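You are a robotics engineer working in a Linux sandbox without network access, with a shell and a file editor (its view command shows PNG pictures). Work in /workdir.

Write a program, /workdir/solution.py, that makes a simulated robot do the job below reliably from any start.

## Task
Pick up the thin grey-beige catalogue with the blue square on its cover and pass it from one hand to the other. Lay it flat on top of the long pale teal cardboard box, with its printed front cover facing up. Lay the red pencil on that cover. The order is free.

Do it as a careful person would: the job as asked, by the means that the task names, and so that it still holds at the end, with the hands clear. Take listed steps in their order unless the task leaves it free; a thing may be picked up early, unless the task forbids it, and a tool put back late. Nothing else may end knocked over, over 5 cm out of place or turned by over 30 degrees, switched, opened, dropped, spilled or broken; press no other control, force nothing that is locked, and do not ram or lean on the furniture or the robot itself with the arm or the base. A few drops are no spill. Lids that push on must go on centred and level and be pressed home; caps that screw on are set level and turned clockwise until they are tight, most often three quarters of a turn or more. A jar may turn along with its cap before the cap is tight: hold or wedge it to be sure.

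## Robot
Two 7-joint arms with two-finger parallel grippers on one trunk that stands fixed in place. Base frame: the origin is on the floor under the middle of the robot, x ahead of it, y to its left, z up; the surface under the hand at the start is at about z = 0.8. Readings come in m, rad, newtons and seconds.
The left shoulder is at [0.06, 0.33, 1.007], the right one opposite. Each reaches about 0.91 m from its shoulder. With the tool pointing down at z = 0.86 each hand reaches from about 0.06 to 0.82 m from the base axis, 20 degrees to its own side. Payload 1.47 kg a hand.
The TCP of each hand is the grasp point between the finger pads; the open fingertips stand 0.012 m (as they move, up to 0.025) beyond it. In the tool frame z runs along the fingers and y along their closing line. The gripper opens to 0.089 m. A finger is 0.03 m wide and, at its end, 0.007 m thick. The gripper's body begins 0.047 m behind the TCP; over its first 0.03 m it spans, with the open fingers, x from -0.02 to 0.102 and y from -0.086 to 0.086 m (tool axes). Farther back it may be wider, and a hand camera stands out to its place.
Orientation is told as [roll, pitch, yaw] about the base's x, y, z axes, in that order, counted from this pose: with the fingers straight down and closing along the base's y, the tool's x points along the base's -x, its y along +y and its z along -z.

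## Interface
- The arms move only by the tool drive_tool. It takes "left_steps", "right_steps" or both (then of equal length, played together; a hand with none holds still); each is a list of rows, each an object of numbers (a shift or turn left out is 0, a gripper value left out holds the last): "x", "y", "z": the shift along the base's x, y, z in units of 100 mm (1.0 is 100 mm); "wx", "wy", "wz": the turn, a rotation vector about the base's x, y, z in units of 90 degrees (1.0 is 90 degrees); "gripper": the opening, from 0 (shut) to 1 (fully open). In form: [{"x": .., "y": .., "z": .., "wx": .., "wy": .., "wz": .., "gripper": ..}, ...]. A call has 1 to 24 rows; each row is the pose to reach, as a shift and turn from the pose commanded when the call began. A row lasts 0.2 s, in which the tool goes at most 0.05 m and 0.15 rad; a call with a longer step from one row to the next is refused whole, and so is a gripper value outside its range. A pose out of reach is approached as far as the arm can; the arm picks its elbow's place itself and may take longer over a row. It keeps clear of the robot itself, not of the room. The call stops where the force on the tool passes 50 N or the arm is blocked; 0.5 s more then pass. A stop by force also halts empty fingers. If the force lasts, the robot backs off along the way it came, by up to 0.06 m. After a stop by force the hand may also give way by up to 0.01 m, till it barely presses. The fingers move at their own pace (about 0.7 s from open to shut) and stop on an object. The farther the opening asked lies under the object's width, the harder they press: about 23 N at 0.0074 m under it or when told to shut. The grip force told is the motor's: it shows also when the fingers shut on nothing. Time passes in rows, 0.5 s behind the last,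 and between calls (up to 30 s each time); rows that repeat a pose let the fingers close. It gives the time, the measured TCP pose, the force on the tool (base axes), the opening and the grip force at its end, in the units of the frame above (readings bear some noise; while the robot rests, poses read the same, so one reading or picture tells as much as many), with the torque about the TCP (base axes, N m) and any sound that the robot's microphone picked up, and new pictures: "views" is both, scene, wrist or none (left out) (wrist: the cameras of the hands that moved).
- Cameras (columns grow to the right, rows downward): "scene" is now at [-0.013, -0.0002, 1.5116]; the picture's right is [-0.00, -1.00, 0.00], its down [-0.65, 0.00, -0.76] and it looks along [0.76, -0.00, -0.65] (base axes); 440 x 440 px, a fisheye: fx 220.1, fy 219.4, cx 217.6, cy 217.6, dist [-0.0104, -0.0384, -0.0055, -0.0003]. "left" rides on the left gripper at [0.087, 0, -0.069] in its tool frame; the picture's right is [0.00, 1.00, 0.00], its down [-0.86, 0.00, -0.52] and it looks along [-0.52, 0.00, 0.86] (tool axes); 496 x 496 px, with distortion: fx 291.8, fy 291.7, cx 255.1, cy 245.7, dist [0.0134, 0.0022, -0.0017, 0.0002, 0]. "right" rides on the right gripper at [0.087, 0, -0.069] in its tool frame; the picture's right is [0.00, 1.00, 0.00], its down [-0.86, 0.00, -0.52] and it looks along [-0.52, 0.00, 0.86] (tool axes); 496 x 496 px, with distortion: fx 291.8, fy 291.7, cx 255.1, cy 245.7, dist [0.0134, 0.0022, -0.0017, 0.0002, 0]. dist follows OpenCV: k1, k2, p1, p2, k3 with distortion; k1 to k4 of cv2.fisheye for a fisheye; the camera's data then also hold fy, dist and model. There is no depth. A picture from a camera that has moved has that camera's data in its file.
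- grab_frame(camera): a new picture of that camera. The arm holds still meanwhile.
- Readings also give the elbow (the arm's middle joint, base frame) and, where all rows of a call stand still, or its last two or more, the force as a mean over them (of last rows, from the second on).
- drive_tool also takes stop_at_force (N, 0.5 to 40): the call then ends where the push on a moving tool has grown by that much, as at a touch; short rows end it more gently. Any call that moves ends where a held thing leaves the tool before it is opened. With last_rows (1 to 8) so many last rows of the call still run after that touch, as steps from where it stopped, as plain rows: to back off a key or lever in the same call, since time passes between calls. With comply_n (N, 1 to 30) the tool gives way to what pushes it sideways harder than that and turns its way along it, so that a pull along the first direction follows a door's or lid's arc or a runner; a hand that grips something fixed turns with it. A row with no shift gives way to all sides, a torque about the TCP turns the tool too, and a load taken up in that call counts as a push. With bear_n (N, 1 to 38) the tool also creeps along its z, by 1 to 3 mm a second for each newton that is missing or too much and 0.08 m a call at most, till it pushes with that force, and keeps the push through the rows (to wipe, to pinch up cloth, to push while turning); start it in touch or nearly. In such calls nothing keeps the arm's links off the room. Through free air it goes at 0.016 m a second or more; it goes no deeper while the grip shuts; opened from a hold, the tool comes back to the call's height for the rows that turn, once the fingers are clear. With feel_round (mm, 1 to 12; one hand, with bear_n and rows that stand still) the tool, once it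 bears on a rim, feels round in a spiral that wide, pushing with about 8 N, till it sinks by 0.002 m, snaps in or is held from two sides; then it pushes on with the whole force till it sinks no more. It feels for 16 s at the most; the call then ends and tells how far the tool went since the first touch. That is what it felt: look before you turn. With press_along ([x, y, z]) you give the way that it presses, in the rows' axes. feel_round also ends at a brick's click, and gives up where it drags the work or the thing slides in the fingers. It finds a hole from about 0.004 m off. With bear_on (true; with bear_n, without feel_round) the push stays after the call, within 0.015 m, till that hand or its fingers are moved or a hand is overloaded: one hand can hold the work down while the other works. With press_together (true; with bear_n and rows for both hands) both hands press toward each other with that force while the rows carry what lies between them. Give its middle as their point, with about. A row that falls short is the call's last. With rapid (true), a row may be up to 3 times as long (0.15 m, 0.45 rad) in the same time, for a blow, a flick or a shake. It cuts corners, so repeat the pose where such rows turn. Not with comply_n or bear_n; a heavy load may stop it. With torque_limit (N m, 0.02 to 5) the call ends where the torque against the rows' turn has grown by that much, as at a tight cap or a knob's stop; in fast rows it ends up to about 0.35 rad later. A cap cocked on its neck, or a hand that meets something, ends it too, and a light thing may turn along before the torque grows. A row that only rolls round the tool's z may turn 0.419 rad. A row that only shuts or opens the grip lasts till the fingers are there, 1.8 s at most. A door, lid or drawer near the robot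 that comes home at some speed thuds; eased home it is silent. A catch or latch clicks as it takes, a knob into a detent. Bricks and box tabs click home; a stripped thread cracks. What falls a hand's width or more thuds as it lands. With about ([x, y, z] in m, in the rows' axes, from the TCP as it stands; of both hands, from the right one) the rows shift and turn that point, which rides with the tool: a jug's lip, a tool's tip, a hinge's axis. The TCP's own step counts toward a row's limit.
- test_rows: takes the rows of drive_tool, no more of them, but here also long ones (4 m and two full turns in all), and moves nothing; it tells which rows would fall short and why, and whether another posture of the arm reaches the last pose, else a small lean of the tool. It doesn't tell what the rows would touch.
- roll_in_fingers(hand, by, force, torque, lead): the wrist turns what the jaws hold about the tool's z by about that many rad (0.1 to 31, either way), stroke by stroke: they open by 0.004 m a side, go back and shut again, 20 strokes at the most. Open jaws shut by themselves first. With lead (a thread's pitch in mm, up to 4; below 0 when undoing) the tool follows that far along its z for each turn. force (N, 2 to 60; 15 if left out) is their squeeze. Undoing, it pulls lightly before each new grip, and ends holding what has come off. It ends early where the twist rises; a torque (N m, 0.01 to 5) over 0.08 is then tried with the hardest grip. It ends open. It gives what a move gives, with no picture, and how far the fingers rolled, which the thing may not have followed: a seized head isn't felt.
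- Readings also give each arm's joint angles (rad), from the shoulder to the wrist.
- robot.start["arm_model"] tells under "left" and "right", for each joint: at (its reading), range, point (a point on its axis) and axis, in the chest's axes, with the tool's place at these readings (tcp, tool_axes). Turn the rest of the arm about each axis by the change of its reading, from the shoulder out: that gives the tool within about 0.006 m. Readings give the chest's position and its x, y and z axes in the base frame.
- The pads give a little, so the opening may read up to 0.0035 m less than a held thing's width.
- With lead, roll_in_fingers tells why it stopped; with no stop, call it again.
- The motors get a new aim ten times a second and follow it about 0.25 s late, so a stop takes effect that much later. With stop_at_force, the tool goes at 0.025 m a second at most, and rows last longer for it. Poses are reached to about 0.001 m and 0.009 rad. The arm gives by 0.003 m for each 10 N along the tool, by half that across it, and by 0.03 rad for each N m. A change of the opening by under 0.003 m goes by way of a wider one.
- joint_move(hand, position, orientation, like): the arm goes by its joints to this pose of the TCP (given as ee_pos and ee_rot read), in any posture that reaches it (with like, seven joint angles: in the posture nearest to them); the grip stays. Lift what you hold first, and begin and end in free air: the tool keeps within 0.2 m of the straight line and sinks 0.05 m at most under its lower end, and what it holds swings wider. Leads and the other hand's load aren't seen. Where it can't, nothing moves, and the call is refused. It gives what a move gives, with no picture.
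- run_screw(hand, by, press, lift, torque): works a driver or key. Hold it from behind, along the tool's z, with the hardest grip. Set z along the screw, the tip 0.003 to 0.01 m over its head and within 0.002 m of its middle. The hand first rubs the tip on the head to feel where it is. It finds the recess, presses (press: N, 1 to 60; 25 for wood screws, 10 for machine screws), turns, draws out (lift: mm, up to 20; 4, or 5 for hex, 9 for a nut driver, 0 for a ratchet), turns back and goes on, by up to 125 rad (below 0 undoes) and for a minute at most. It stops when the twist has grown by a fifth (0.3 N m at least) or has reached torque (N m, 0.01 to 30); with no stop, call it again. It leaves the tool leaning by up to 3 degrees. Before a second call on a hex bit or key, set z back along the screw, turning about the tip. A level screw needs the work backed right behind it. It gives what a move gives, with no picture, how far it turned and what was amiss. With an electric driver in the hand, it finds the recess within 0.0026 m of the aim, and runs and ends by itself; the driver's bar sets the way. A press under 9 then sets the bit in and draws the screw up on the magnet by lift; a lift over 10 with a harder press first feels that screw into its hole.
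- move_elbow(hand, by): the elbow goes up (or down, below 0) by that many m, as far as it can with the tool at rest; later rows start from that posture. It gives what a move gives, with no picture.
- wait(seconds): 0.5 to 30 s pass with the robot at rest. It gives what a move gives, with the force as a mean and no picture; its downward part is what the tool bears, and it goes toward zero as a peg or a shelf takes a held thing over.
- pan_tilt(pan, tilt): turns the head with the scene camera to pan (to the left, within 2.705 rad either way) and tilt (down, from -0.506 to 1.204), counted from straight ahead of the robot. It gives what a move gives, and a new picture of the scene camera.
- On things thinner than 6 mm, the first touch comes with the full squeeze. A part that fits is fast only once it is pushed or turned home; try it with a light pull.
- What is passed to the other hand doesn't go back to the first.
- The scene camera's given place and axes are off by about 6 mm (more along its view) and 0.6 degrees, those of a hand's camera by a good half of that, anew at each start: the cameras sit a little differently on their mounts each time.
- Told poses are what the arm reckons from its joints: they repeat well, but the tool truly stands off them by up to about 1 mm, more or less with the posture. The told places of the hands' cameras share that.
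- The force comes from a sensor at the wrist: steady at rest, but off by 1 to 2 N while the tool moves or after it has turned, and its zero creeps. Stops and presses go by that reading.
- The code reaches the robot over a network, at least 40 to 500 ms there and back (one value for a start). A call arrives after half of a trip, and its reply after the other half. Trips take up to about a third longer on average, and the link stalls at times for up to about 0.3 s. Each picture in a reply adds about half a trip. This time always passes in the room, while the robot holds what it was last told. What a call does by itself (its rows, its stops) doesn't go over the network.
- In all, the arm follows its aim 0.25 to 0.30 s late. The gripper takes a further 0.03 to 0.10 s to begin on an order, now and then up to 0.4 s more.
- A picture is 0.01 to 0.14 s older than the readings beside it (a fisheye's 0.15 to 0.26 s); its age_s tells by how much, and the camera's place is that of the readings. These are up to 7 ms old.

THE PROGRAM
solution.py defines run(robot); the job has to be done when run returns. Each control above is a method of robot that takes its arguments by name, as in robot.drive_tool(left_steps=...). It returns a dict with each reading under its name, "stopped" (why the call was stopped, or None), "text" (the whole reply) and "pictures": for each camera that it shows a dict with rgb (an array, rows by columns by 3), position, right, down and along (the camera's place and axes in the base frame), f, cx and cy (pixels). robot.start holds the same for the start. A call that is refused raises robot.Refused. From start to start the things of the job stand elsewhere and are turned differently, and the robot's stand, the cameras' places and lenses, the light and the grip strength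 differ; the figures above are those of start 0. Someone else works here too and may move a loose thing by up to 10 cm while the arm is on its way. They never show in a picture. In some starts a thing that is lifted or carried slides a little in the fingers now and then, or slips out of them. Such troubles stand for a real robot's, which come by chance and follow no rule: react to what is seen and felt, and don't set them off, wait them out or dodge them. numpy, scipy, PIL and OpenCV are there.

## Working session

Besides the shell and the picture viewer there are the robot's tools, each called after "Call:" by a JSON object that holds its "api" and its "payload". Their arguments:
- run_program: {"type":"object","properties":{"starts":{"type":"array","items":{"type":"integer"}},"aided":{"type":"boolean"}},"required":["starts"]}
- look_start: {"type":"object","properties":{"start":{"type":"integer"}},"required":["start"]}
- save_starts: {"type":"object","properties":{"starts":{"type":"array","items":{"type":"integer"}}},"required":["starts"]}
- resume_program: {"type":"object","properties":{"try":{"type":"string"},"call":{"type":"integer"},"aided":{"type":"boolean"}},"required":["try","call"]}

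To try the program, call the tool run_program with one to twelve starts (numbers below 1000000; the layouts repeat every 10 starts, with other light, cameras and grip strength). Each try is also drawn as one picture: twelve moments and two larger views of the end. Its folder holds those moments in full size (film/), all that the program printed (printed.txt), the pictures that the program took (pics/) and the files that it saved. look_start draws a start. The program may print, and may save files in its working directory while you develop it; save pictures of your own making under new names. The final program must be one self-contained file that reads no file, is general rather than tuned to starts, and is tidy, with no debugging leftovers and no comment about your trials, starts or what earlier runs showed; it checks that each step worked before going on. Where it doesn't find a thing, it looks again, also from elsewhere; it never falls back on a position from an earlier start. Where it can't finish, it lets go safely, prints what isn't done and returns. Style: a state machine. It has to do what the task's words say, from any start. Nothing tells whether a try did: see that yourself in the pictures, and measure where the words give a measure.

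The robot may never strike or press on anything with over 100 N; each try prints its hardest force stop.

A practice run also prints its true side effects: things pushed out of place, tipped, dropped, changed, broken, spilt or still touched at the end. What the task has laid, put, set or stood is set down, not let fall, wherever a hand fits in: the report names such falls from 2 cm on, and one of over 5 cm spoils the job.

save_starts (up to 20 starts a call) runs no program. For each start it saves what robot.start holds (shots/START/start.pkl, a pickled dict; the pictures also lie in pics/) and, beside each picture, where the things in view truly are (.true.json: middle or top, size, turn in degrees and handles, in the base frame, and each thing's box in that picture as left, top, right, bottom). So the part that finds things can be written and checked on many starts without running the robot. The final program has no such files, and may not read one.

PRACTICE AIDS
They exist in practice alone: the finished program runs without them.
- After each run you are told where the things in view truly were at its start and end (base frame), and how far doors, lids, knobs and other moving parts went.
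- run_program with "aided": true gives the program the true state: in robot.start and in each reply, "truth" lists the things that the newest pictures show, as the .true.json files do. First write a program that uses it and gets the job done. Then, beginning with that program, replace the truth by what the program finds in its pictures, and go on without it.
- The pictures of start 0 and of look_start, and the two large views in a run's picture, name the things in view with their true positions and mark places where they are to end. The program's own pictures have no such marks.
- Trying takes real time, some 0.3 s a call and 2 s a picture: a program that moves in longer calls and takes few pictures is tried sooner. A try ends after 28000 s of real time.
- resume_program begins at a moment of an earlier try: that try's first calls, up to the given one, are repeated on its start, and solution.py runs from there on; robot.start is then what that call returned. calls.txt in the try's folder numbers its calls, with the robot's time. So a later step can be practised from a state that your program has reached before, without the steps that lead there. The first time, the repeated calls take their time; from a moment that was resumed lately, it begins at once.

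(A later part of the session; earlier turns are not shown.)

View /workdir/runs/024_start44/film.png

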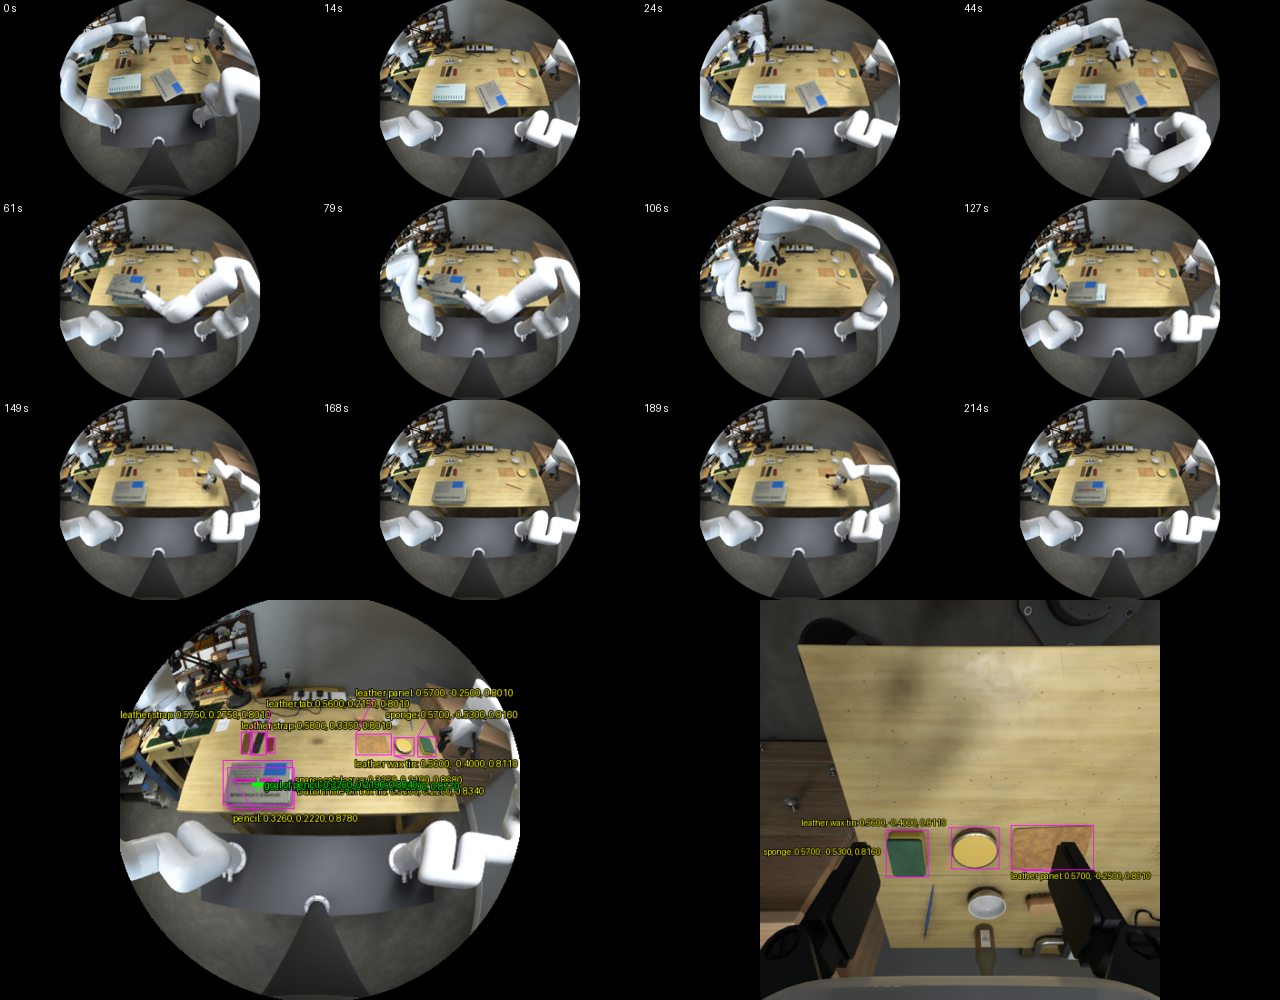

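View /workdir/runs/024_start41/film.png

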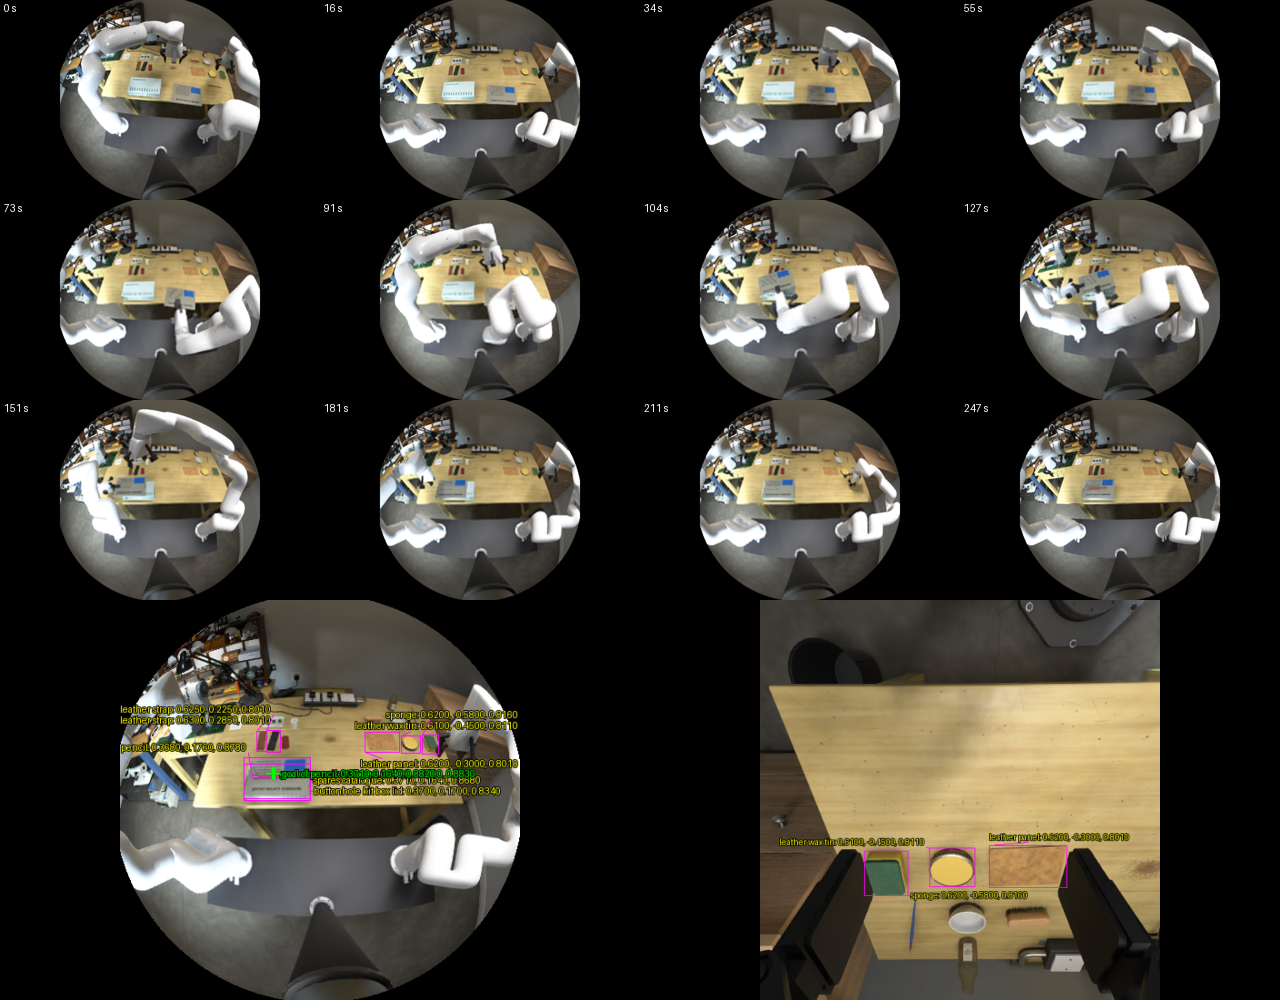

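```bash
cd /workdir && ls runs/024_start44 runs/024_start44/pics runs/024_start44/film && cut -c1-220 runs/024_start44/calls.txt | sed -n 70,130p
```

```text
runs/024_start44:
calls.txt
film
film.png
pics
printed.txt
solution.py

runs/024_start44/film:
00_0s.png
01_14s.png
02_24s.png
03_44s.png
04_61s.png
05_79s.png
06_106s.png
07_127s.png
08_149s.png
09_168s.png
10_189s.png
11_214s.png

runs/024_start44/pics:
000_left.json
000_left.png
000_right.json
000_right.png
000_scene.json
000_scene.png
008_scene.json
008_scene.png
009_scene.json
009_scene.png
010_scene.json
010_scene.png
012_left.json
012_left.png
015_left.json
015_left.png
022_left.json
022_left.png
028_left.json
028_left.png
030_left.json
030_left.png
044_left.json
044_left.png
070_right.json
070_right.png
084_left.json
084_left.png
093_left.json
093_left.png
095_scene.json
095_scene.png
097_right.json
097_right.png
099_right.json
099_right.png
119_scene.json
119_scene.png
120_scene.json
120_scene.png
122_left.json
122_left.png
124_left.json
124_left.png
126_scene.json
126_scene.png
128_right.json
128_right.png
130_right.json
130_right.png
149_left.json
149_left.png
70 131.5 s drive_tool
71 132.7 s drive_tool
72 134.5 s drive_tool
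73 134.6 s grab_frame
74 138.1 s drive_tool
75 139.2 s pan_tilt
76 141.1 s drive_tool
77 141.1 s grab_frame
78 145.3 s drive_tool
79 145.3 s grab_frame
80 146.5 s drive_tool
81 148.9 s drive_tool
82 149.7 s drive_tool
83 150.9 s drive_tool
84 151.7 s drive_tool
85 153.3 s drive_tool
86 154.0 s drive_tool
87 156.9 s drive_tool
88 157.7 s drive_tool
89 158.5 s drive_tool
90 159.3 s drive_tool
91 160.1 s drive_tool
92 160.9 s drive_tool
93 162.1 s drive_tool
94 163.0 s drive_tool
95 166.9 s drive_tool
96 168.0 s pan_tilt
97 169.8 s pan_tilt
98 172.5 s drive_tool
99 172.5 s grab_frame
100 174.0 s drive_tool
101 174.0 s grab_frame
102 177.7 s drive_tool
103 178.8 s pan_tilt
104 180.7 s drive_tool
105 180.8 s grab_frame
106 185.1 s drive_tool
107 185.1 s grab_frame
108 186.3 s drive_tool
109 188.8 s drive_tool
110 189.6 s drive_tool
111 190.8 s drive_tool
112 191.6 s drive_tool
113 193.1 s drive_tool
114 193.9 s drive_tool
115 198.1 s drive_tool
116 198.9 s drive_tool
117 199.7 s drive_tool
118 201.8 s drive_tool
119 202.8 s drive_tool
120 204.0 s drive_tool
121 208.0 s drive_tool
122 210.6 s drive_tool
123 210.6 s grab_frame
124 214.4 s drive_tool
```

```bash
cd /workdir && python - <<'EOF'
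import glob, cv2, numpy as np
ims=[]
for s in range(40,50):
    f=sorted(glob.glob(f'runs/024_start{s}/pics/*_left.png'))[-1]
    im=cv2.imread(f)[40:400,60:440]
    im=cv2.resize(im,(304,288),interpolation=cv2.INTER_AREA)
    cv2.putText(im,str(s),(5,22),0,0.8,(0,255,255),2)
    ims.append(im)
cv2.imwrite('pics/ends_024.png',np.vstack([np.hstack(ims[:5]),np.hstack(ims[5:])]))
EOF
```

```text
(no output)
```

View /workdir/pics/ends_024.png

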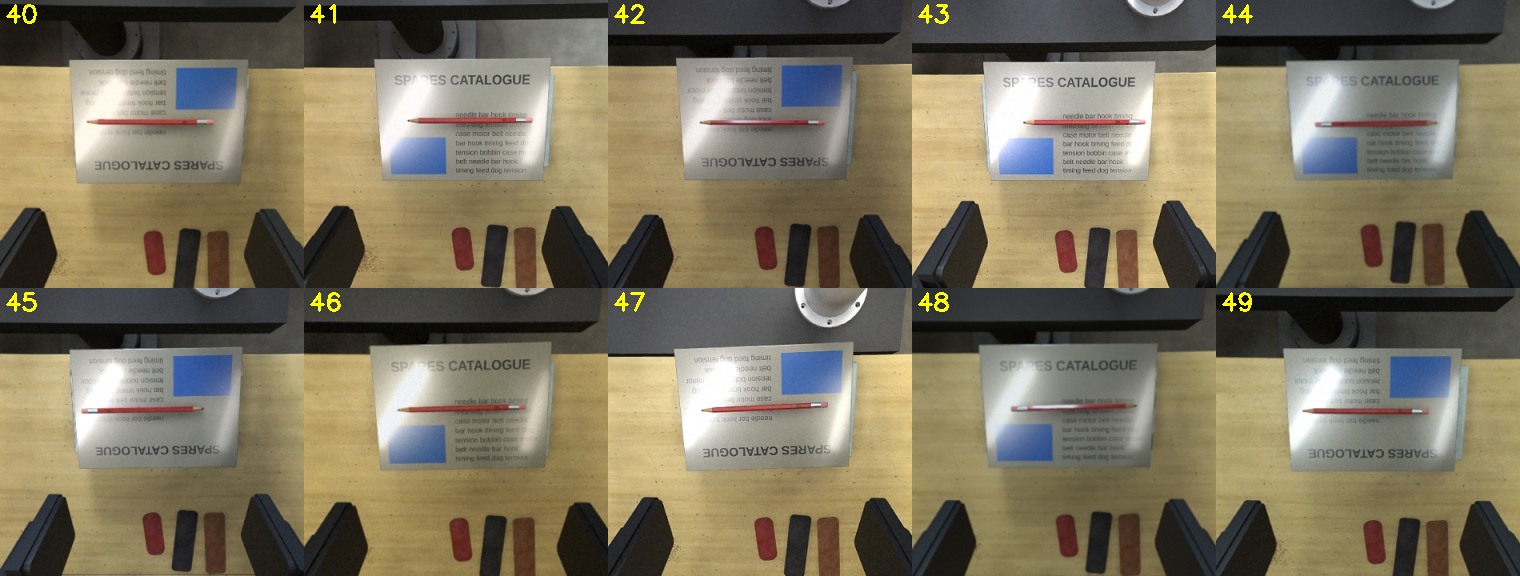

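Call:
{"api": "run_program", "payload": {"starts": [1050,2161,3272,4383,5494,6505,7616,8727,9838,10949,123451,654328], "aided": false}}

```text
start 1050: the program ran to its end; ended at 210 s after 93 calls; force stops 0; side effects: none; picture: runs/025_start1050/film.png
truly, at the start (base frame, m): spares catalogue middle [0.367, -0.104, 0.805], turned 165.0 degrees; buttonhole kit box lid middle [0.37, 0.22, 0.834], turned -90.0 degrees; pencil middle [0.457, -0.324, 0.804], turned -69.0 degrees; leather panel middle [0.62, -0.25, 0.801], turned -87.0 degrees; leather wax tin middle [0.61, -0.4, 0.811], turned -90.0 degrees; leather tab middle [0.61, 0.215, 0.801], turned -83.0 degrees; leather strap middle [0.625, 0.275, 0.801], turned -95.0 degrees; leather strap middle [0.63, 0.335, 0.801], turned -86.0 degrees; heavy thread spool middle [0.72, 0.175, 0.822], turned -90.0 degrees; sponge middle [0.62, -0.53, 0.816]
truly, at the end (base frame, m): spares catalogue middle [0.38, 0.22, 0.868], turned -90.0 degrees; buttonhole kit box lid middle [0.37, 0.22, 0.834], turned -90.0 degrees; pencil middle [0.384, 0.219, 0.878], turned -90.0 degrees; leather wax tin middle [0.61, -0.4, 0.811], turned -90.0 degrees; leather strap middle [0.63, 0.335, 0.801], turned -86.0 degrees; sponge middle [0.62, -0.53, 0.816]; leather strap middle [0.625, 0.275, 0.801], turned -95.0 degrees; leather tab middle [0.61, 0.215, 0.801], turned -83.0 degrees; leather panel middle [0.62, -0.25, 0.801], turned -87.0 degrees
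truly, parts that move: knee lever turns from 0 (shut) to 12 (open) degrees: -0 at the start, -0 to -0 on the way, -0 at the end
Done: the catalogue was passed and lies on the box, with the pencil on its cover.

start 2161: the program ran to its end; ended at 234 s after 115 calls; force stops 0; side effects: none; picture: runs/025_start2161/film.png
truly, at the start (base frame, m): spares catalogue middle [0.346, -0.175, 0.805], turned 86.0 degrees; buttonhole kit box lid middle [0.37, 0.17, 0.834], turned -90.0 degrees; pencil middle [0.465, -0.448, 0.804], turned -92.0 degrees; leather wax tin middle [0.61, -0.45, 0.811], turned -90.0 degrees; sponge middle [0.62, -0.58, 0.816]; leather panel middle [0.62, -0.3, 0.801], turned -87.0 degrees; dip dish middle [0.77, -0.42, 0.815], turned -90.0 degrees; leather tab middle [0.61, 0.165, 0.801], turned -83.0 degrees; nail brush middle [0.77, -0.28, 0.817], turned -85.0 degrees; leather strap middle [0.625, 0.225, 0.801], turned -95.0 degrees; heavy thread spool middle [0.72, 0.125, 0.822], turned -90.0 degrees; leather strap middle [0.63, 0.285, 0.801], turned -86.0 degrees
truly, at the end (base frame, m): spares catalogue middle [0.367, 0.168, 0.868], turned 90.0 degrees; buttonhole kit box lid middle [0.37, 0.17, 0.834], turned -90.0 degrees; pencil middle [0.364, 0.161, 0.878], turned -90.0 degrees; leather wax tin middle [0.61, -0.45, 0.811], turned -90.0 degrees; leather strap middle [0.63, 0.285, 0.801], turned -86.0 degrees; leather panel middle [0.62, -0.3, 0.801], turned -87.0 degrees; sponge middle [0.62, -0.58, 0.816]; leather strap middle [0.625, 0.225, 0.801], turned -95.0 degrees
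truly, parts that move: knee lever turns from 0 (shut) to 12 (open) degrees: -0 at the start, -0 to -0 on the way, -0 at the end
Done: the catalogue was passed and lies on the box, with the pencil on its cover.

start 3272: the program ran to its end; ended at 226 s after 106 calls; force stops 0; side effects: none; picture: runs/025_start3272/film.png
truly, at the start (base frame, m): spares catalogue middle [0.322, -0.074, 0.805], turned 179.0 degrees; buttonhole kit box lid middle [0.32, 0.22, 0.834], turned -90.0 degrees; pencil middle [0.401, -0.226, 0.804], turned -26.0 degrees; leather panel middle [0.57, -0.25, 0.801], turned -87.0 degrees; leather wax tin middle [0.56, -0.4, 0.811], turned -90.0 degrees; nail brush middle [0.72, -0.23, 0.817], turned -85.0 degrees; leather tab middle [0.56, 0.215, 0.801], turned -83.0 degrees; dip dish middle [0.72, -0.37, 0.815], turned -90.0 degrees; leather strap middle [0.575, 0.275, 0.801], turned -95.0 degrees; sponge middle [0.57, -0.53, 0.816]; heavy thread spool middle [0.67, 0.175, 0.822], turned -90.0 degrees; leather strap middle [0.58, 0.335, 0.801], turned -86.0 degrees; sewing machine oil bottle middle [0.85, -0.37, 0.856], turned -90.0 degrees; empty bobbin middle [0.71, 0.258, 0.809], turned -90.0 degrees; empty bobbin middle [0.71, 0.29, 0.809], turned -90.0 degrees; bobbin tray middle [0.71, 0.29, 0.806], turned -94.0 degrees
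truly, at the end (base frame, m): spares catalogue middle [0.324, 0.214, 0.868], turned -90.0 degrees; buttonhole kit box lid middle [0.32, 0.22, 0.834], turned -90.0 degrees; pencil middle [0.325, 0.206, 0.878], turned -90.0 degrees; leather wax tin middle [0.56, -0.4, 0.811], turned -90.0 degrees; leather strap middle [0.58, 0.335, 0.801], turned -86.0 degrees; sponge middle [0.57, -0.53, 0.816]; leather strap middle [0.575, 0.275, 0.801], turned -95.0 degrees; leather panel middle [0.57, -0.25, 0.801], turned -87.0 degrees; leather tab middle [0.56, 0.215, 0.801], turned -83.0 degrees
truly, parts that move: knee lever turns from 0 (shut) to 12 (open) degrees: -0 at the start, -0 to -0 on the way, -0 at the end
Done: the catalogue was passed and lies on the box, with the pencil on its cover.

start 4383: the program ran to its end; ended at 193 s after 98 calls; force stops 0; side effects: none; picture: runs/025_start4383/film.png
truly, at the start (base frame, m): spares catalogue middle [0.319, -0.109, 0.805], turned -35.0 degrees; buttonhole kit box lid middle [0.32, 0.17, 0.834], turned -90.0 degrees; pencil middle [0.385, -0.441, 0.804], turned 28.0 degrees; leather tab middle [0.56, 0.165, 0.801], turned -83.0 degrees; heavy thread spool middle [0.67, 0.125, 0.822], turned -90.0 degrees; leather strap middle [0.575, 0.225, 0.801], turned -95.0 degrees; leather wax tin middle [0.56, -0.45, 0.811], turned -90.0 degrees; leather panel middle [0.57, -0.3, 0.801], turned -87.0 degrees; leather strap middle [0.58, 0.285, 0.801], turned -86.0 degrees; bobbin tray middle [0.71, 0.24, 0.806], turned -94.0 degrees; sponge middle [0.57, -0.58, 0.816]; full bobbin middle [0.71, 0.272, 0.809], turned -90.0 degrees; nail brush middle [0.72, -0.28, 0.817], turned -85.0 degrees
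truly, at the end (base frame, m): spares catalogue middle [0.32, 0.176, 0.868], turned 90.0 degrees; buttonhole kit box lid middle [0.32, 0.17, 0.834], turned -90.0 degrees; pencil middle [0.319, 0.182, 0.878], turned -90.0 degrees; leather wax tin middle [0.56, -0.45, 0.811], turned -90.0 degrees; leather strap middle [0.58, 0.285, 0.801], turned -86.0 degrees; leather panel middle [0.57, -0.3, 0.801], turned -87.0 degrees; sponge middle [0.57, -0.58, 0.816]; leather strap middle [0.575, 0.225, 0.801], turned -95.0 degrees; leather tab middle [0.56, 0.165, 0.801], turned -83.0 degrees
truly, parts that move: knee lever turns from 0 (shut) to 12 (open) degrees: -0 at the start, -0 to -0 on the way, -0 at the end
Done: the catalogue was passed and lies on the box, with the pencil on its cover.

start 5494: the program ran to its end; ended at 238 s after 129 calls; force stops 0; side effects: none; picture: runs/025_start5494/film.png
truly, at the start (base frame, m): spares catalogue middle [0.317, -0.095, 0.805], turned 23.0 degrees; buttonhole kit box lid middle [0.32, 0.22, 0.834], turned -90.0 degrees; pencil middle [0.419, -0.388, 0.804], turned 64.0 degrees; leather wax tin middle [0.56, -0.4, 0.811], turned -90.0 degrees; leather panel middle [0.57, -0.25, 0.801], turned -87.0 degrees; sponge middle [0.57, -0.53, 0.816]; dip dish middle [0.72, -0.37, 0.815], turned -90.0 degrees; leather tab middle [0.56, 0.215, 0.801], turned -83.0 degrees; nail brush middle [0.72, -0.23, 0.817], turned -85.0 degrees; heavy thread spool middle [0.67, 0.175, 0.822], turned -90.0 degrees; leather strap middle [0.575, 0.275, 0.801], turned -95.0 degrees
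truly, at the end (base frame, m): spares catalogue middle [0.322, 0.214, 0.868], turned 90.0 degrees; buttonhole kit box lid middle [0.32, 0.22, 0.834], turned -90.0 degrees; pencil middle [0.318, 0.219, 0.878], turned 90.0 degrees; leather wax tin middle [0.56, -0.4, 0.811], turned -90.0 degrees; leather strap middle [0.58, 0.335, 0.801], turned -86.0 degrees; sponge middle [0.57, -0.53, 0.816]; leather strap middle [0.575, 0.275, 0.801], turned -95.0 degrees; leather tab middle [0.56, 0.215, 0.801], turned -83.0 degrees; leather panel middle [0.57, -0.25, 0.801], turned -87.0 degrees
truly, parts that move: knee lever turns from 0 (shut) to 12 (open) degrees: -0 at the start, -0 to -0 on the way, -0 at the end
lay_pencil: the right hand was stopped: stopped in row 14 (right hand): the held thing left the tool; the commanded pose is now the measured one
Done: the catalogue was passed and lies on the box, with the pencil on its cover.

start 6505: the program ran to its end; ended at 170 s after 93 calls; force stops 0; side effects: none; picture: runs/025_start6505/film.png
truly, at the start (base frame, m): spares catalogue middle [0.313, -0.024, 0.805], turned 169.0 degrees; buttonhole kit box lid middle [0.32, 0.22, 0.834], turned -90.0 degrees; pencil middle [0.308, -0.273, 0.804], turned 51.0 degrees; leather tab middle [0.56, 0.215, 0.801], turned -83.0 degrees; leather strap middle [0.575, 0.275, 0.801], turned -95.0 degrees; heavy thread spool middle [0.67, 0.175, 0.822], turned -90.0 degrees; leather strap middle [0.58, 0.335, 0.801], turned -86.0 degrees; leather panel middle [0.57, -0.25, 0.801], turned -87.0 degrees; empty bobbin middle [0.71, 0.258, 0.809], turned -90.0 degrees; leather wax tin middle [0.56, -0.4, 0.811], turned -90.0 degrees; empty bobbin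 middle [0.71, 0.29, 0.809], turned -90.0 degrees; bobbin tray middle [0.71, 0.29, 0.806], turned -94.0 degrees; full bobbin middle [0.71, 0.322, 0.809], turned -90.0 degrees; nail brush middle [0.72, -0.23, 0.817], turned -85.0 degrees; sponge middle [0.57, -0.53, 0.816]
truly, at the end (base frame, m): spares catalogue middle [0.327, 0.21, 0.868], turned -90.0 degrees; buttonhole kit box lid middle [0.32, 0.22, 0.834], turned -90.0 degrees; pencil middle [0.33, 0.211, 0.878], turned 90.0 degrees; leather wax tin middle [0.56, -0.4, 0.811], turned -90.0 degrees; leather strap middle [0.58, 0.335, 0.801], turned -86.0 degrees; sponge middle [0.57, -0.53, 0.816]; leather strap middle [0.575, 0.275, 0.801], turned -95.0 degrees; leather panel middle [0.57, -0.25, 0.801], turned -87.0 degrees; leather tab middle [0.56, 0.215, 0.801], turned -83.0 degrees
truly, parts that move: knee lever turns from 0 (shut) to 12 (open) degrees: -0 at the start, -0 to -0 on the way, -0 at the end
Done: the catalogue was passed and lies on the box, with the pencil on its cover.

start 7616: the program ran to its end; ended at 213 s after 116 calls; force stops 0; side effects: none; picture: runs/025_start7616/film.png
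truly, at the start (base frame, m): spares catalogue middle [0.304, -0.055, 0.805], turned 0.0 degrees; buttonhole kit box lid middle [0.32, 0.22, 0.834], turned -90.0 degrees; pencil middle [0.307, -0.246, 0.804], turned -51.0 degrees; leather panel middle [0.57, -0.25, 0.801], turned -87.0 degrees; leather tab middle [0.56, 0.215, 0.801], turned -83.0 degrees; leather strap middle [0.575, 0.275, 0.801], turned -95.0 degrees; leather wax tin middle [0.56, -0.4, 0.811], turned -90.0 degrees; leather strap middle [0.58, 0.335, 0.801], turned -86.0 degrees; heavy thread spool middle [0.67, 0.175, 0.822], turned -90.0 degrees; nail brush middle [0.72, -0.23, 0.817], turned -85.0 degrees; empty bobbin middle [0.71, 0.258, 0.809], turned -90.0 degrees; empty bobbin middle [0.71, 0.29, 0.809], turned -90.0 degrees; bobbin tray middle [0.71, 0.29, 0.806], turned -94.0 degrees; full bobbin middle [0.71, 0.322, 0.809], turned -90.0 degrees; sponge middle [0.57, -0.53, 0.816]; dip dish middle [0.72, -0.37, 0.815], turned -90.0 degrees
truly, at the end (base frame, m): spares catalogue middle [0.322, 0.212, 0.868], turned 91.0 degrees; buttonhole kit box lid middle [0.32, 0.22, 0.834], turned -90.0 degrees; pencil middle [0.32, 0.223, 0.878], turned -90.0 degrees; leather wax tin middle [0.56, -0.4, 0.811], turned -90.0 degrees; leather strap middle [0.58, 0.335, 0.801], turned -86.0 degrees; sponge middle [0.57, -0.53, 0.816]; leather strap middle [0.575, 0.275, 0.801], turned -95.0 degrees; leather panel middle [0.57, -0.25, 0.801], turned -87.0 degrees; leather tab middle [0.56, 0.215, 0.801], turned -83.0 degrees
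truly, parts that move: knee lever turns from 0 (shut) to 12 (open) degrees: -0 at the start, -0 to -0 on the way, -0 at the end
Done: the catalogue was passed and lies on the box, with the pencil on its cover.

start 8727: the program ran to its end; ended at 219 s after 116 calls; force stops 0; side effects: none; picture: runs/025_start8727/film.png
truly, at the start (base frame, m): spares catalogue middle [0.262, -0.162, 0.805], turned -173.0 degrees; buttonhole kit box lid middle [0.27, 0.22, 0.834], turned -90.0 degrees; pencil middle [0.428, -0.074, 0.804], turned -66.0 degrees; leather tab middle [0.51, 0.215, 0.801], turned -83.0 degrees; leather strap middle [0.525, 0.275, 0.801], turned -95.0 degrees; heavy thread spool middle [0.62, 0.175, 0.822], turned -90.0 degrees; leather strap middle [0.53, 0.335, 0.801], turned -86.0 degrees; leather panel middle [0.52, -0.25, 0.801], turned -87.0 degrees; empty bobbin middle [0.66, 0.258, 0.809], turned -90.0 degrees; leather wax tin middle [0.51, -0.4, 0.811], turned -90.0 degrees; empty bobbin middle [0.66, 0.29, 0.809], turned -90.0 degrees; bobbin tray middle [0.66, 0.29, 0.806], turned -94.0 degrees; full bobbin middle [0.66, 0.322, 0.809], turned -90.0 degrees; nail brush middle [0.67, -0.23, 0.817], turned -85.0 degrees; dip dish middle [0.67, -0.37, 0.815], turned -90.0 degrees; sponge middle [0.52, -0.53, 0.816]
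truly, at the end (base frame, m): spares catalogue middle [0.272, 0.22, 0.868], turned -90.0 degrees; buttonhole kit box lid middle [0.27, 0.22, 0.834], turned -90.0 degrees; pencil middle [0.272, 0.211, 0.878], turned -90.0 degrees; leather wax tin middle [0.51, -0.4, 0.811], turned -90.0 degrees; sponge middle [0.52, -0.53, 0.816]; leather strap middle [0.53, 0.335, 0.801], turned -86.0 degrees; leather strap middle [0.525, 0.275, 0.801], turned -95.0 degrees; leather panel middle [0.52, -0.25, 0.801], turned -87.0 degrees; leather tab middle [0.51, 0.215, 0.801], turned -83.0 degrees; full bobbin middle [0.66, 0.322, 0.809], turned -90.0 degrees; empty bobbin middle [0.66, 0.29, 0.809], turned -90.0 degrees; bobbin tray middle [0.66, 0.29, 0.806], turned -94.0 degrees; empty bobbin middle [0.66, 0.258, 0.809], turned -90.0 degrees; dip dish middle [0.67, -0.37, 0.815], turned -90.0 degrees; repair ticket middle [0.684, 0.515, 0.801], its own corners [[0.632, 0.547, 0.8], [0.637, 0.477, 0.8], [0.737, 0.484, 0.8], [0.732, 0.554, 0.8]], 100% lying open; heavy thread spool middle [0.62, 0.175, 0.822], turned -90.0 degrees
truly, parts that move: knee lever turns from 0 (shut) to 12 (open) degrees: -0 at the start, -0 to -0 on the way, -0 at the end
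Done: the catalogue was passed and lies on the box, with the pencil on its cover.

start 9838: the program ran to its end; ended at 277 s after 135 calls; force stops 0; side effects: none; picture: runs/025_start9838/film.png
truly, at the start (base frame, m): spares catalogue middle [0.305, -0.092, 0.805], turned 109.0 degrees; buttonhole kit box lid middle [0.32, 0.22, 0.834], turned -90.0 degrees; pencil middle [0.364, -0.281, 0.804], turned -175.0 degrees; leather tab middle [0.56, 0.215, 0.801], turned -83.0 degrees; leather panel middle [0.57, -0.25, 0.801], turned -87.0 degrees; leather wax tin middle [0.56, -0.4, 0.811], turned -90.0 degrees; leather strap middle [0.575, 0.275, 0.801], turned -95.0 degrees; heavy thread spool middle [0.67, 0.175, 0.822], turned -90.0 degrees; leather strap middle [0.58, 0.335, 0.801], turned -86.0 degrees; sponge middle [0.57, -0.53, 0.816]; nail brush middle [0.72, -0.23, 0.817], turned -85.0 degrees
truly, at the end (base frame, m): spares catalogue middle [0.321, 0.218, 0.868], turned 90.0 degrees; buttonhole kit box lid middle [0.32, 0.22, 0.834], turned -90.0 degrees; pencil middle [0.322, 0.227, 0.878], turned 90.0 degrees; leather wax tin middle [0.56, -0.4, 0.811], turned -90.0 degrees; leather strap middle [0.58, 0.335, 0.801], turned -86.0 degrees; sponge middle [0.57, -0.53, 0.816]; leather strap middle [0.575, 0.275, 0.801], turned -95.0 degrees; leather tab middle [0.56, 0.215, 0.801], turned -83.0 degrees; leather panel middle [0.57, -0.25, 0.801], turned -87.0 degrees
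truly, parts that move: knee lever turns from 0 (shut) to 12 (open) degrees: -0 at the start, -0 to -0 on the way, -0 at the end
lay_pencil: the right hand was stopped: stopped in row 9 (right hand): the held thing left the tool; the commanded pose is now the measured one
Done: the catalogue was passed and lies on the box, with the pencil on its cover.

start 10949: the program ran to its end; ended at 315 s after 166 calls; force stops 0; side effects: none; picture: runs/025_start10949/film.png
truly, at the start (base frame, m): spares catalogue middle [0.36, -0.054, 0.805], turned 171.0 degrees; buttonhole kit box lid middle [0.37, 0.22, 0.834], turned -90.0 degrees; pencil middle [0.33, -0.304, 0.804], turned -135.0 degrees; leather tab middle [0.61, 0.215, 0.801], turned -83.0 degrees; leather strap middle [0.625, 0.275, 0.801], turned -95.0 degrees; leather strap middle [0.63, 0.335, 0.801], turned -86.0 degrees; heavy thread spool middle [0.72, 0.175, 0.822], turned -90.0 degrees; leather panel middle [0.62, -0.25, 0.801], turned -87.0 degrees; leather wax tin middle [0.61, -0.4, 0.811], turned -90.0 degrees; empty bobbin middle [0.76, 0.258, 0.809], turned -90.0 degrees; empty bobbin middle [0.76, 0.29, 0.809], turned -90.0 degrees; bobbin tray middle [0.76, 0.29, 0.806], turned -94.0 degrees; full bobbin middle [0.76, 0.322, 0.809], turned -90.0 degrees; sponge middle [0.62, -0.53, 0.816]
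truly, at the end (base frame, m): spares catalogue middle [0.368, 0.219, 0.868], turned -89.0 degrees; buttonhole kit box lid middle [0.37, 0.22, 0.834], turned -90.0 degrees; pencil middle [0.366, 0.209, 0.878], turned -88.0 degrees; leather wax tin middle [0.61, -0.4, 0.811], turned -90.0 degrees; leather strap middle [0.63, 0.335, 0.801], turned -86.0 degrees; sponge middle [0.62, -0.53, 0.816]; leather strap middle [0.625, 0.275, 0.801], turned -95.0 degrees; leather tab middle [0.61, 0.215, 0.801], turned -83.0 degrees; leather panel middle [0.62, -0.25, 0.801], turned -87.0 degrees
truly, parts that move: knee lever turns from 0 (shut) to 12 (open) degrees: -0 at the start, -0 to -0 on the way, -0 at the end
pick_pencil: the right hand has no good hold of the pencil
lay_pencil: the right hand has no good hold of the pencil
pick_pencil: the right hand was stopped: out of reach
Done: the catalogue was passed and lies on the box, with the pencil on its cover.

start 123451: the program ran to its end; ended at 255 s after 109 calls; force stops 0; side effects: none; picture: runs/025_start123451/film.png
truly, at the start (base frame, m): spares catalogue middle [0.346, -0.175, 0.805], turned 86.0 degrees; buttonhole kit box lid middle [0.37, 0.17, 0.834], turned -90.0 degrees; pencil middle [0.465, -0.448, 0.804], turned -92.0 degrees; leather tab middle [0.61, 0.165, 0.801], turned -83.0 degrees; leather wax tin middle [0.61, -0.45, 0.811], turned -90.0 degrees; sponge middle [0.62, -0.58, 0.816]; leather strap middle [0.625, 0.225, 0.801], turned -95.0 degrees; heavy thread spool middle [0.72, 0.125, 0.822], turned -90.0 degrees; leather panel middle [0.62, -0.3, 0.801], turned -87.0 degrees; leather strap middle [0.63, 0.285, 0.801], turned -86.0 degrees; empty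 bobbin middle [0.76, 0.208, 0.809], turned -90.0 degrees; dip dish middle [0.77, -0.42, 0.815], turned -90.0 degrees; bobbin tray middle [0.76, 0.24, 0.806], turned -94.0 degrees; nail brush middle [0.77, -0.28, 0.817], turned -85.0 degrees
truly, at the end (base frame, m): spares catalogue middle [0.374, 0.17, 0.868], turned 90.0 degrees; buttonhole kit box lid middle [0.37, 0.17, 0.834], turned -90.0 degrees; pencil middle [0.374, 0.183, 0.878], turned -90.0 degrees; leather wax tin middle [0.61, -0.45, 0.811], turned -90.0 degrees; leather strap middle [0.63, 0.285, 0.801], turned -86.0 degrees; leather panel middle [0.62, -0.3, 0.801], turned -87.0 degrees; sponge middle [0.62, -0.58, 0.816]; leather strap middle [0.625, 0.225, 0.801], turned -95.0 degrees
truly, parts that move: knee lever turns from 0 (shut) to 12 (open) degrees: -0 at the start, -0 to -0 on the way, -0 at the end
Done: the catalogue was passed and lies on the box, with the pencil on its cover.

start 654328: the program ran to its end; ended at 272 s after 149 calls; force stops 0; side effects: none; picture: runs/025_start654328/film.png
truly, at the start (base frame, m): spares catalogue middle [0.305, -0.092, 0.805], turned 109.0 degrees; buttonhole kit box lid middle [0.32, 0.22, 0.834], turned -90.0 degrees; pencil middle [0.364, -0.281, 0.804], turned -175.0 degrees; leather tab middle [0.56, 0.215, 0.801], turned -83.0 degrees; leather panel middle [0.57, -0.25, 0.801], turned -87.0 degrees; leather strap middle [0.575, 0.275, 0.801], turned -95.0 degrees; heavy thread spool middle [0.67, 0.175, 0.822], turned -90.0 degrees; leather wax tin middle [0.56, -0.4, 0.811], turned -90.0 degrees; leather strap middle [0.58, 0.335, 0.801], turned -86.0 degrees; empty bobbin middle [0.71, 0.258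, 0.809], turned -90.0 degrees; nail brush middle [0.72, -0.23, 0.817], turned -85.0 degrees; empty bobbin middle [0.71, 0.29, 0.809], turned -90.0 degrees; bobbin tray middle [0.71, 0.29, 0.806], turned -94.0 degrees; sponge middle [0.57, -0.53, 0.816]; dip dish middle [0.72, -0.37, 0.815], turned -90.0 degrees
truly, at the end (base frame, m): spares catalogue middle [0.324, 0.22, 0.868], turned 91.0 degrees; buttonhole kit box lid middle [0.32, 0.22, 0.834], turned -90.0 degrees; pencil middle [0.321, 0.223, 0.878], turned 91.0 degrees; leather wax tin middle [0.56, -0.4, 0.811], turned -90.0 degrees; leather strap middle [0.58, 0.335, 0.801], turned -86.0 degrees; sponge middle [0.57, -0.53, 0.816]; leather strap middle [0.575, 0.275, 0.801], turned -95.0 degrees; leather panel middle [0.57, -0.25, 0.801], turned -87.0 degrees; leather tab middle [0.56, 0.215, 0.801], turned -83.0 degrees
truly, parts that move: knee lever turns from 0 (shut) to 12 (open) degrees: -0 at the start, -0 to -0 on the way, -0 at the end
lay_pencil: the right hand was stopped: stopped in row 10 (right hand): the held thing left the tool; the commanded pose is now the measured one
Done: the catalogue was passed and lies on the box, with the pencil on its cover.
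```

```bash
cd /workdir && md5sum solution.py runs/025_start10949/solution.py && ls runs/025_start10949/pics | grep png | tr '\n' ' ' && echo && awk '{printf "%s:%s:%s ", $1,$2,substr($4,1,5)}' runs/025_start10949/calls.txt | fold -w 200 | tail -9 && cat dev/rec.py && cat dev/slip.py
```

```text
5770bdaa780bcbe7e5695b359a8f3175  solution.py
5770bdaa780bcbe7e5695b359a8f3175  runs/025_start10949/solution.py
000_left.png 000_right.png 000_scene.png 004_scene.png 005_scene.png 006_scene.png 008_left.png 011_left.png 018_left.png 024_left.png 026_left.png 040_left.png 067_right.png 081_left.png 090_left.png 092_scene.png 094_right.png 097_right.png 113_scene.png 114_scene.png 116_left.png 118_left.png 120_scene.png 122_right.png 124_right.png 146_scene.png 147_scene.png 149_left.png 151_left.png 153_scene.png 155_right.png 165_scene.png 166_scene.png 168_left.png 170_left.png 172_scene.png 174_right.png 176_right.png 194_left.png 
.2:drive 59:121.8:drive 60:123.2:drive 61:128.2:drive 62:131.0:drive 63:131.3:grab_ 64:134.4:drive 65:138.0:drive 66:141.8:drive 67:142.8:drive 68:144.1:drive 69:145.9:drive 70:146.2:grab_ 71:150.1:dr
ive 72:151.3:pan_t 73:153.2:drive 74:153.4:grab_ 75:159.4:drive 76:159.6:grab_ 77:161.1:drive 78:163.7:drive 79:164.7:drive 80:166.2:drive 81:167.2:drive 82:168.2:drive 83:169.2:drive 84:170.1:drive 8
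5:171.1:drive 86:172.1:drive 87:173.5:drive 88:175.3:drive 89:180.1:drive 90:181.3:pan_t 91:183.2:pan_t 92:186.2:drive 93:186.4:grab_ 94:188.4:drive 95:188.6:grab_ 96:192.6:drive 97:193.8:pan_t 98:195
.7:drive 99:195.9:grab_ 100:201.2:drive 101:201.4:grab_ 102:202.9:drive 103:205.6:drive 104:206.6:drive 105:208.0:drive 106:209.0:drive 107:210.8:drive 108:211.8:drive 109:216.3:drive 110:217.3:drive 
111:218.8:drive 112:219.8:drive 113:220.8:drive 114:221.7:drive 115:222.7:drive 116:223.7:drive 117:224.9:drive 118:226.3:drive 119:230.6:drive 120:231.9:pan_t 121:233.8:pan_t 122:236.9:drive 123:237.
1:grab_ 124:239.1:drive 125:239.3:grab_ 126:243.5:drive 127:244.7:pan_t 128:248.7:drive 129:248.9:grab_ 130:251.1:drive 131:252.1:drive 132:253.1:drive 133:254.1:drive 134:255.1:drive 135:256.1:drive 
136:259.9:drive 137:261.6:joint 138:262.8:pan_t 139:264.8:pan_t 140:268.1:drive 141:268.4:grab_ 142:270.5:drive 143:270.7:grab_ 144:274.9:drive 145:276.2:pan_t 146:280.4:drive 147:280.6:grab_ 148:284.
7:drive 149:285.0:grab_ 150:286.5:drive 151:289.1:drive 152:290.1:drive 153:291.5:drive 154:292.5:drive 155:293.9:drive 156:294.9:drive 157:295.9:drive 158:297.0:drive 159:298.0:drive 160:300.2:drive 
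161:301.4:drive 162:302.8:drive 163:307.0:drive 164:309.8:drive 165:310.0:grab_ 166:314.4:drive 

# ---- practice-only recorder ----
import sys as _sys, pickle as _pickle, traceback as _tb, time as _time
_inner_run = run
TRUTH = globals().get('TRUTH', {}); CALLS = globals().get('CALLS', [])
class _Rec:
    def __init__(s, robot):
        s.r = robot; s.start = robot.start; s.Refused = robot.Refused; s.pics = []; s.prev = {}; s.n = 0; s.events = []
        s.note('start', {}, robot.start, '')
    def note(s, name, kw, r, where):
        if name == 'test_rows':
            if 'fall short' in r['text']: print('   #%d %s TEST %s' % (s.n, where, r['text'][:150]))
            return
        line = ''
        for t in r.get('truth') or []:
            for k in ('catalogue', 'box lid', 'pencil'):
                if t['name'].endswith(k):
                    TRUTH[k] = t
                    if k == 'box lid': TRUTH.setdefault('box0', t['centre'][0])
                    if k == 'pencil': TRUTH.setdefault('layout', t['centre'][1])
                    v = (*t['centre'], t['yaw'], t['tilt']); o = s.prev.get(k)
                    if o is None or max(abs(a - b) for a, b in zip(v[:3], o[:3])) > 0.0015 or abs(v[3] - o[3]) > 1 or abs(v[4] - o[4]) > 1:
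                        line += ' %s %s %.0f t%d' % (k, t['centre'], t['yaw'], t['tilt']); s.prev[k] = v
        if 'clock' in r:
            for h in ('left', 'right'):
                if h + '_steps' in kw or kw.get('hand') == h:
                    print('   #%d t%.0f %s %s p%s r%s q%s F%s T%s w%.4f g%.0f %s' % (s.n, r['clock'], where, h[0].upper(), [round(v, 3) for v in r[h + '_ee_pos']], [round(v, 2) for v in r[h + '_ee_rot']], [round(v, 1) for v in r[h + '_joint angles']], r[h + '_contact_force'], r[h + '_ft_torque'], r[h + '_gripper_width'], r[h + '_grasp_force'], 'STOP ' + r['stopped'][8:80] if r['stopped'] else ''))
            for l in r['text'].split('\n'):
                if not l.startswith(('left_', 'right_', 'clock', 'chest', 'head', 'left joints', 'right joints', 'stopped')): print('   #%d TEXT %s' % (s.n, l[:200]))
        for h in ('left', 'right'):
            if h + '_elbow' in r and r[h + '_elbow'][2] < 1.0: print('   #%d LOW ELBOW' % s.n, h, r[h + '_elbow'])
        if line: print('   #%d TRUE%s' % (s.n, line))
        for c, p in (r.get('pictures') or {}).items():
            p['uid'] = len(s.pics)
            q = {k: v for k, v in p.items() if k != 'rgb'}
            q.update(png=cv2.imencode('.png', np.ascontiguousarray(p['rgb']))[1].tobytes(), cam=c, n=s.n, where=where, truth=dict(TRUTH),
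                     read={k: v for k, v in r.items() if k not in ('pictures', 'truth', 'text', 'arm_model')})
            s.pics.append(q)
            if where: print('   #%d %s PIC %s uid %d' % (s.n, where, c, p['uid']))
    def __getattr__(s, name):
        f = getattr(s.r, name)
        def g(**kw):
            fr = _sys._getframe(); where = '?'
            while fr:
                if fr.f_back and fr.f_back.f_code.co_name == 'run' and 'state' in fr.f_back.f_locals: where = fr.f_code.co_name; break
                fr = fr.f_back
            if s.n > 420: raise SystemExit('CALL CAP')
            s.n += 1; r = f(**kw); s.note(name, kw, r, where); return r
        return g
def _watch(name, key):
    f = globals()[name]
    def g(picture, *a, **k):
        r = f(picture, *a, **k); t = TRUTH.get(key); e = ''
        if r is not None and t is not None:
            T = Rect(t['centre'], radians(t['yaw']), (1, 1))
            e = 'err %s %.1f top %.3f' % ((1000 * T.local(r.middle)).round(), np.degrees(wrap(r.yaw - T.yaw, pi)), r.top) if name != 'find_table' else 'err %.0f' % (1000 * (r.world((-0.5, 0))[0] - TRUTH['box0'] + 0.09))
        print('   #  SEE %s uid %s %s score %.2f %s' % (name, picture.get('uid'), 'NONE' if r is None else '', SCORES[-1], e))
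        return r
    globals()[name] = g
for _n, _k in (('find_catalogue', 'catalogue'), ('find_box', 'box lid'), ('track_box', 'box lid'), ('find_pencil', 'pencil'), ('find_table', 'box lid')): _watch(_n, _k)
def run(robot):
    out = _sys.stdout; f = open('log.txt', 'w'); _sys.stdout = f; rec = _Rec(robot); t0 = _time.process_time()
    try: _inner_run(rec)
    except BaseException: _tb.print_exc(file=f)
    _sys.stdout = out; f.close()
    _pickle.dump({'pics': rec.pics, 'calls': CALLS}, open('recs.pkl', 'wb'))
    L = [l.rstrip() for l in open('log.txt') if not l.startswith('   #')]
    print(' | '.join(L[-6:]).replace('Done: the catalogue was passed and lies on the box, with the pencil on its cover.', 'DONE')[-420:], 'cpu %.0f' % (_time.process_time() - t0))
import sys,glob,re,numpy as np
# the catalogue's true pose in the holding hand, over time
from scipy.spatial.transform import Rotation
for d in sorted(sum([glob.glob('/workdir/runs/'+p) for p in sys.argv[1:]],[])):
    try: L=open(d+'/log.txt').read().split('\n')
    except Exception: continue
    H={}; cat=None; pen=None; out={}
    def rel(h,o):
        p,r,w,g=H[h]; A=Rotation.from_euler('xyz',r).as_matrix(); return (np.array(o[0])-p)@A
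    for l in L:
        m=re.match(r'\s+#(\d+) t\d+ (\w+) ([LR]) p(\[.*?\]) r(\[.*?\]).* w([\d.]+) g(\d+)',l)
        if m: H[m.group(3)]=(np.array(eval(m.group(4))),eval(m.group(5)),float(m.group(6)),int(m.group(7))); last=m.group(3); where=m.group(2)
        if 'TRUE' in l:
            for k,w in (('catalogue',0.011),('pencil',0.007)):
                m=re.search(k+r' (\[.*?\]) (-?\d+) t(\d+)',l)
                if m and H and abs(H[last][2]-w)<0.002 and H[last][3]>5 and np.linalg.norm(np.array(eval(m.group(1)))-H[last][0])<0.16:
                    out.setdefault((k[:3],last),[]).append(rel(last,(eval(m.group(1)),)))
    s=' '.join('%s%s %.0f'%(k[0],k[1],1000*np.linalg.norm(np.array(v)-v[0],axis=1).max()) for k,v in out.items())
    print(d.split('_start')[-1]+':',s,end=' | ')
```

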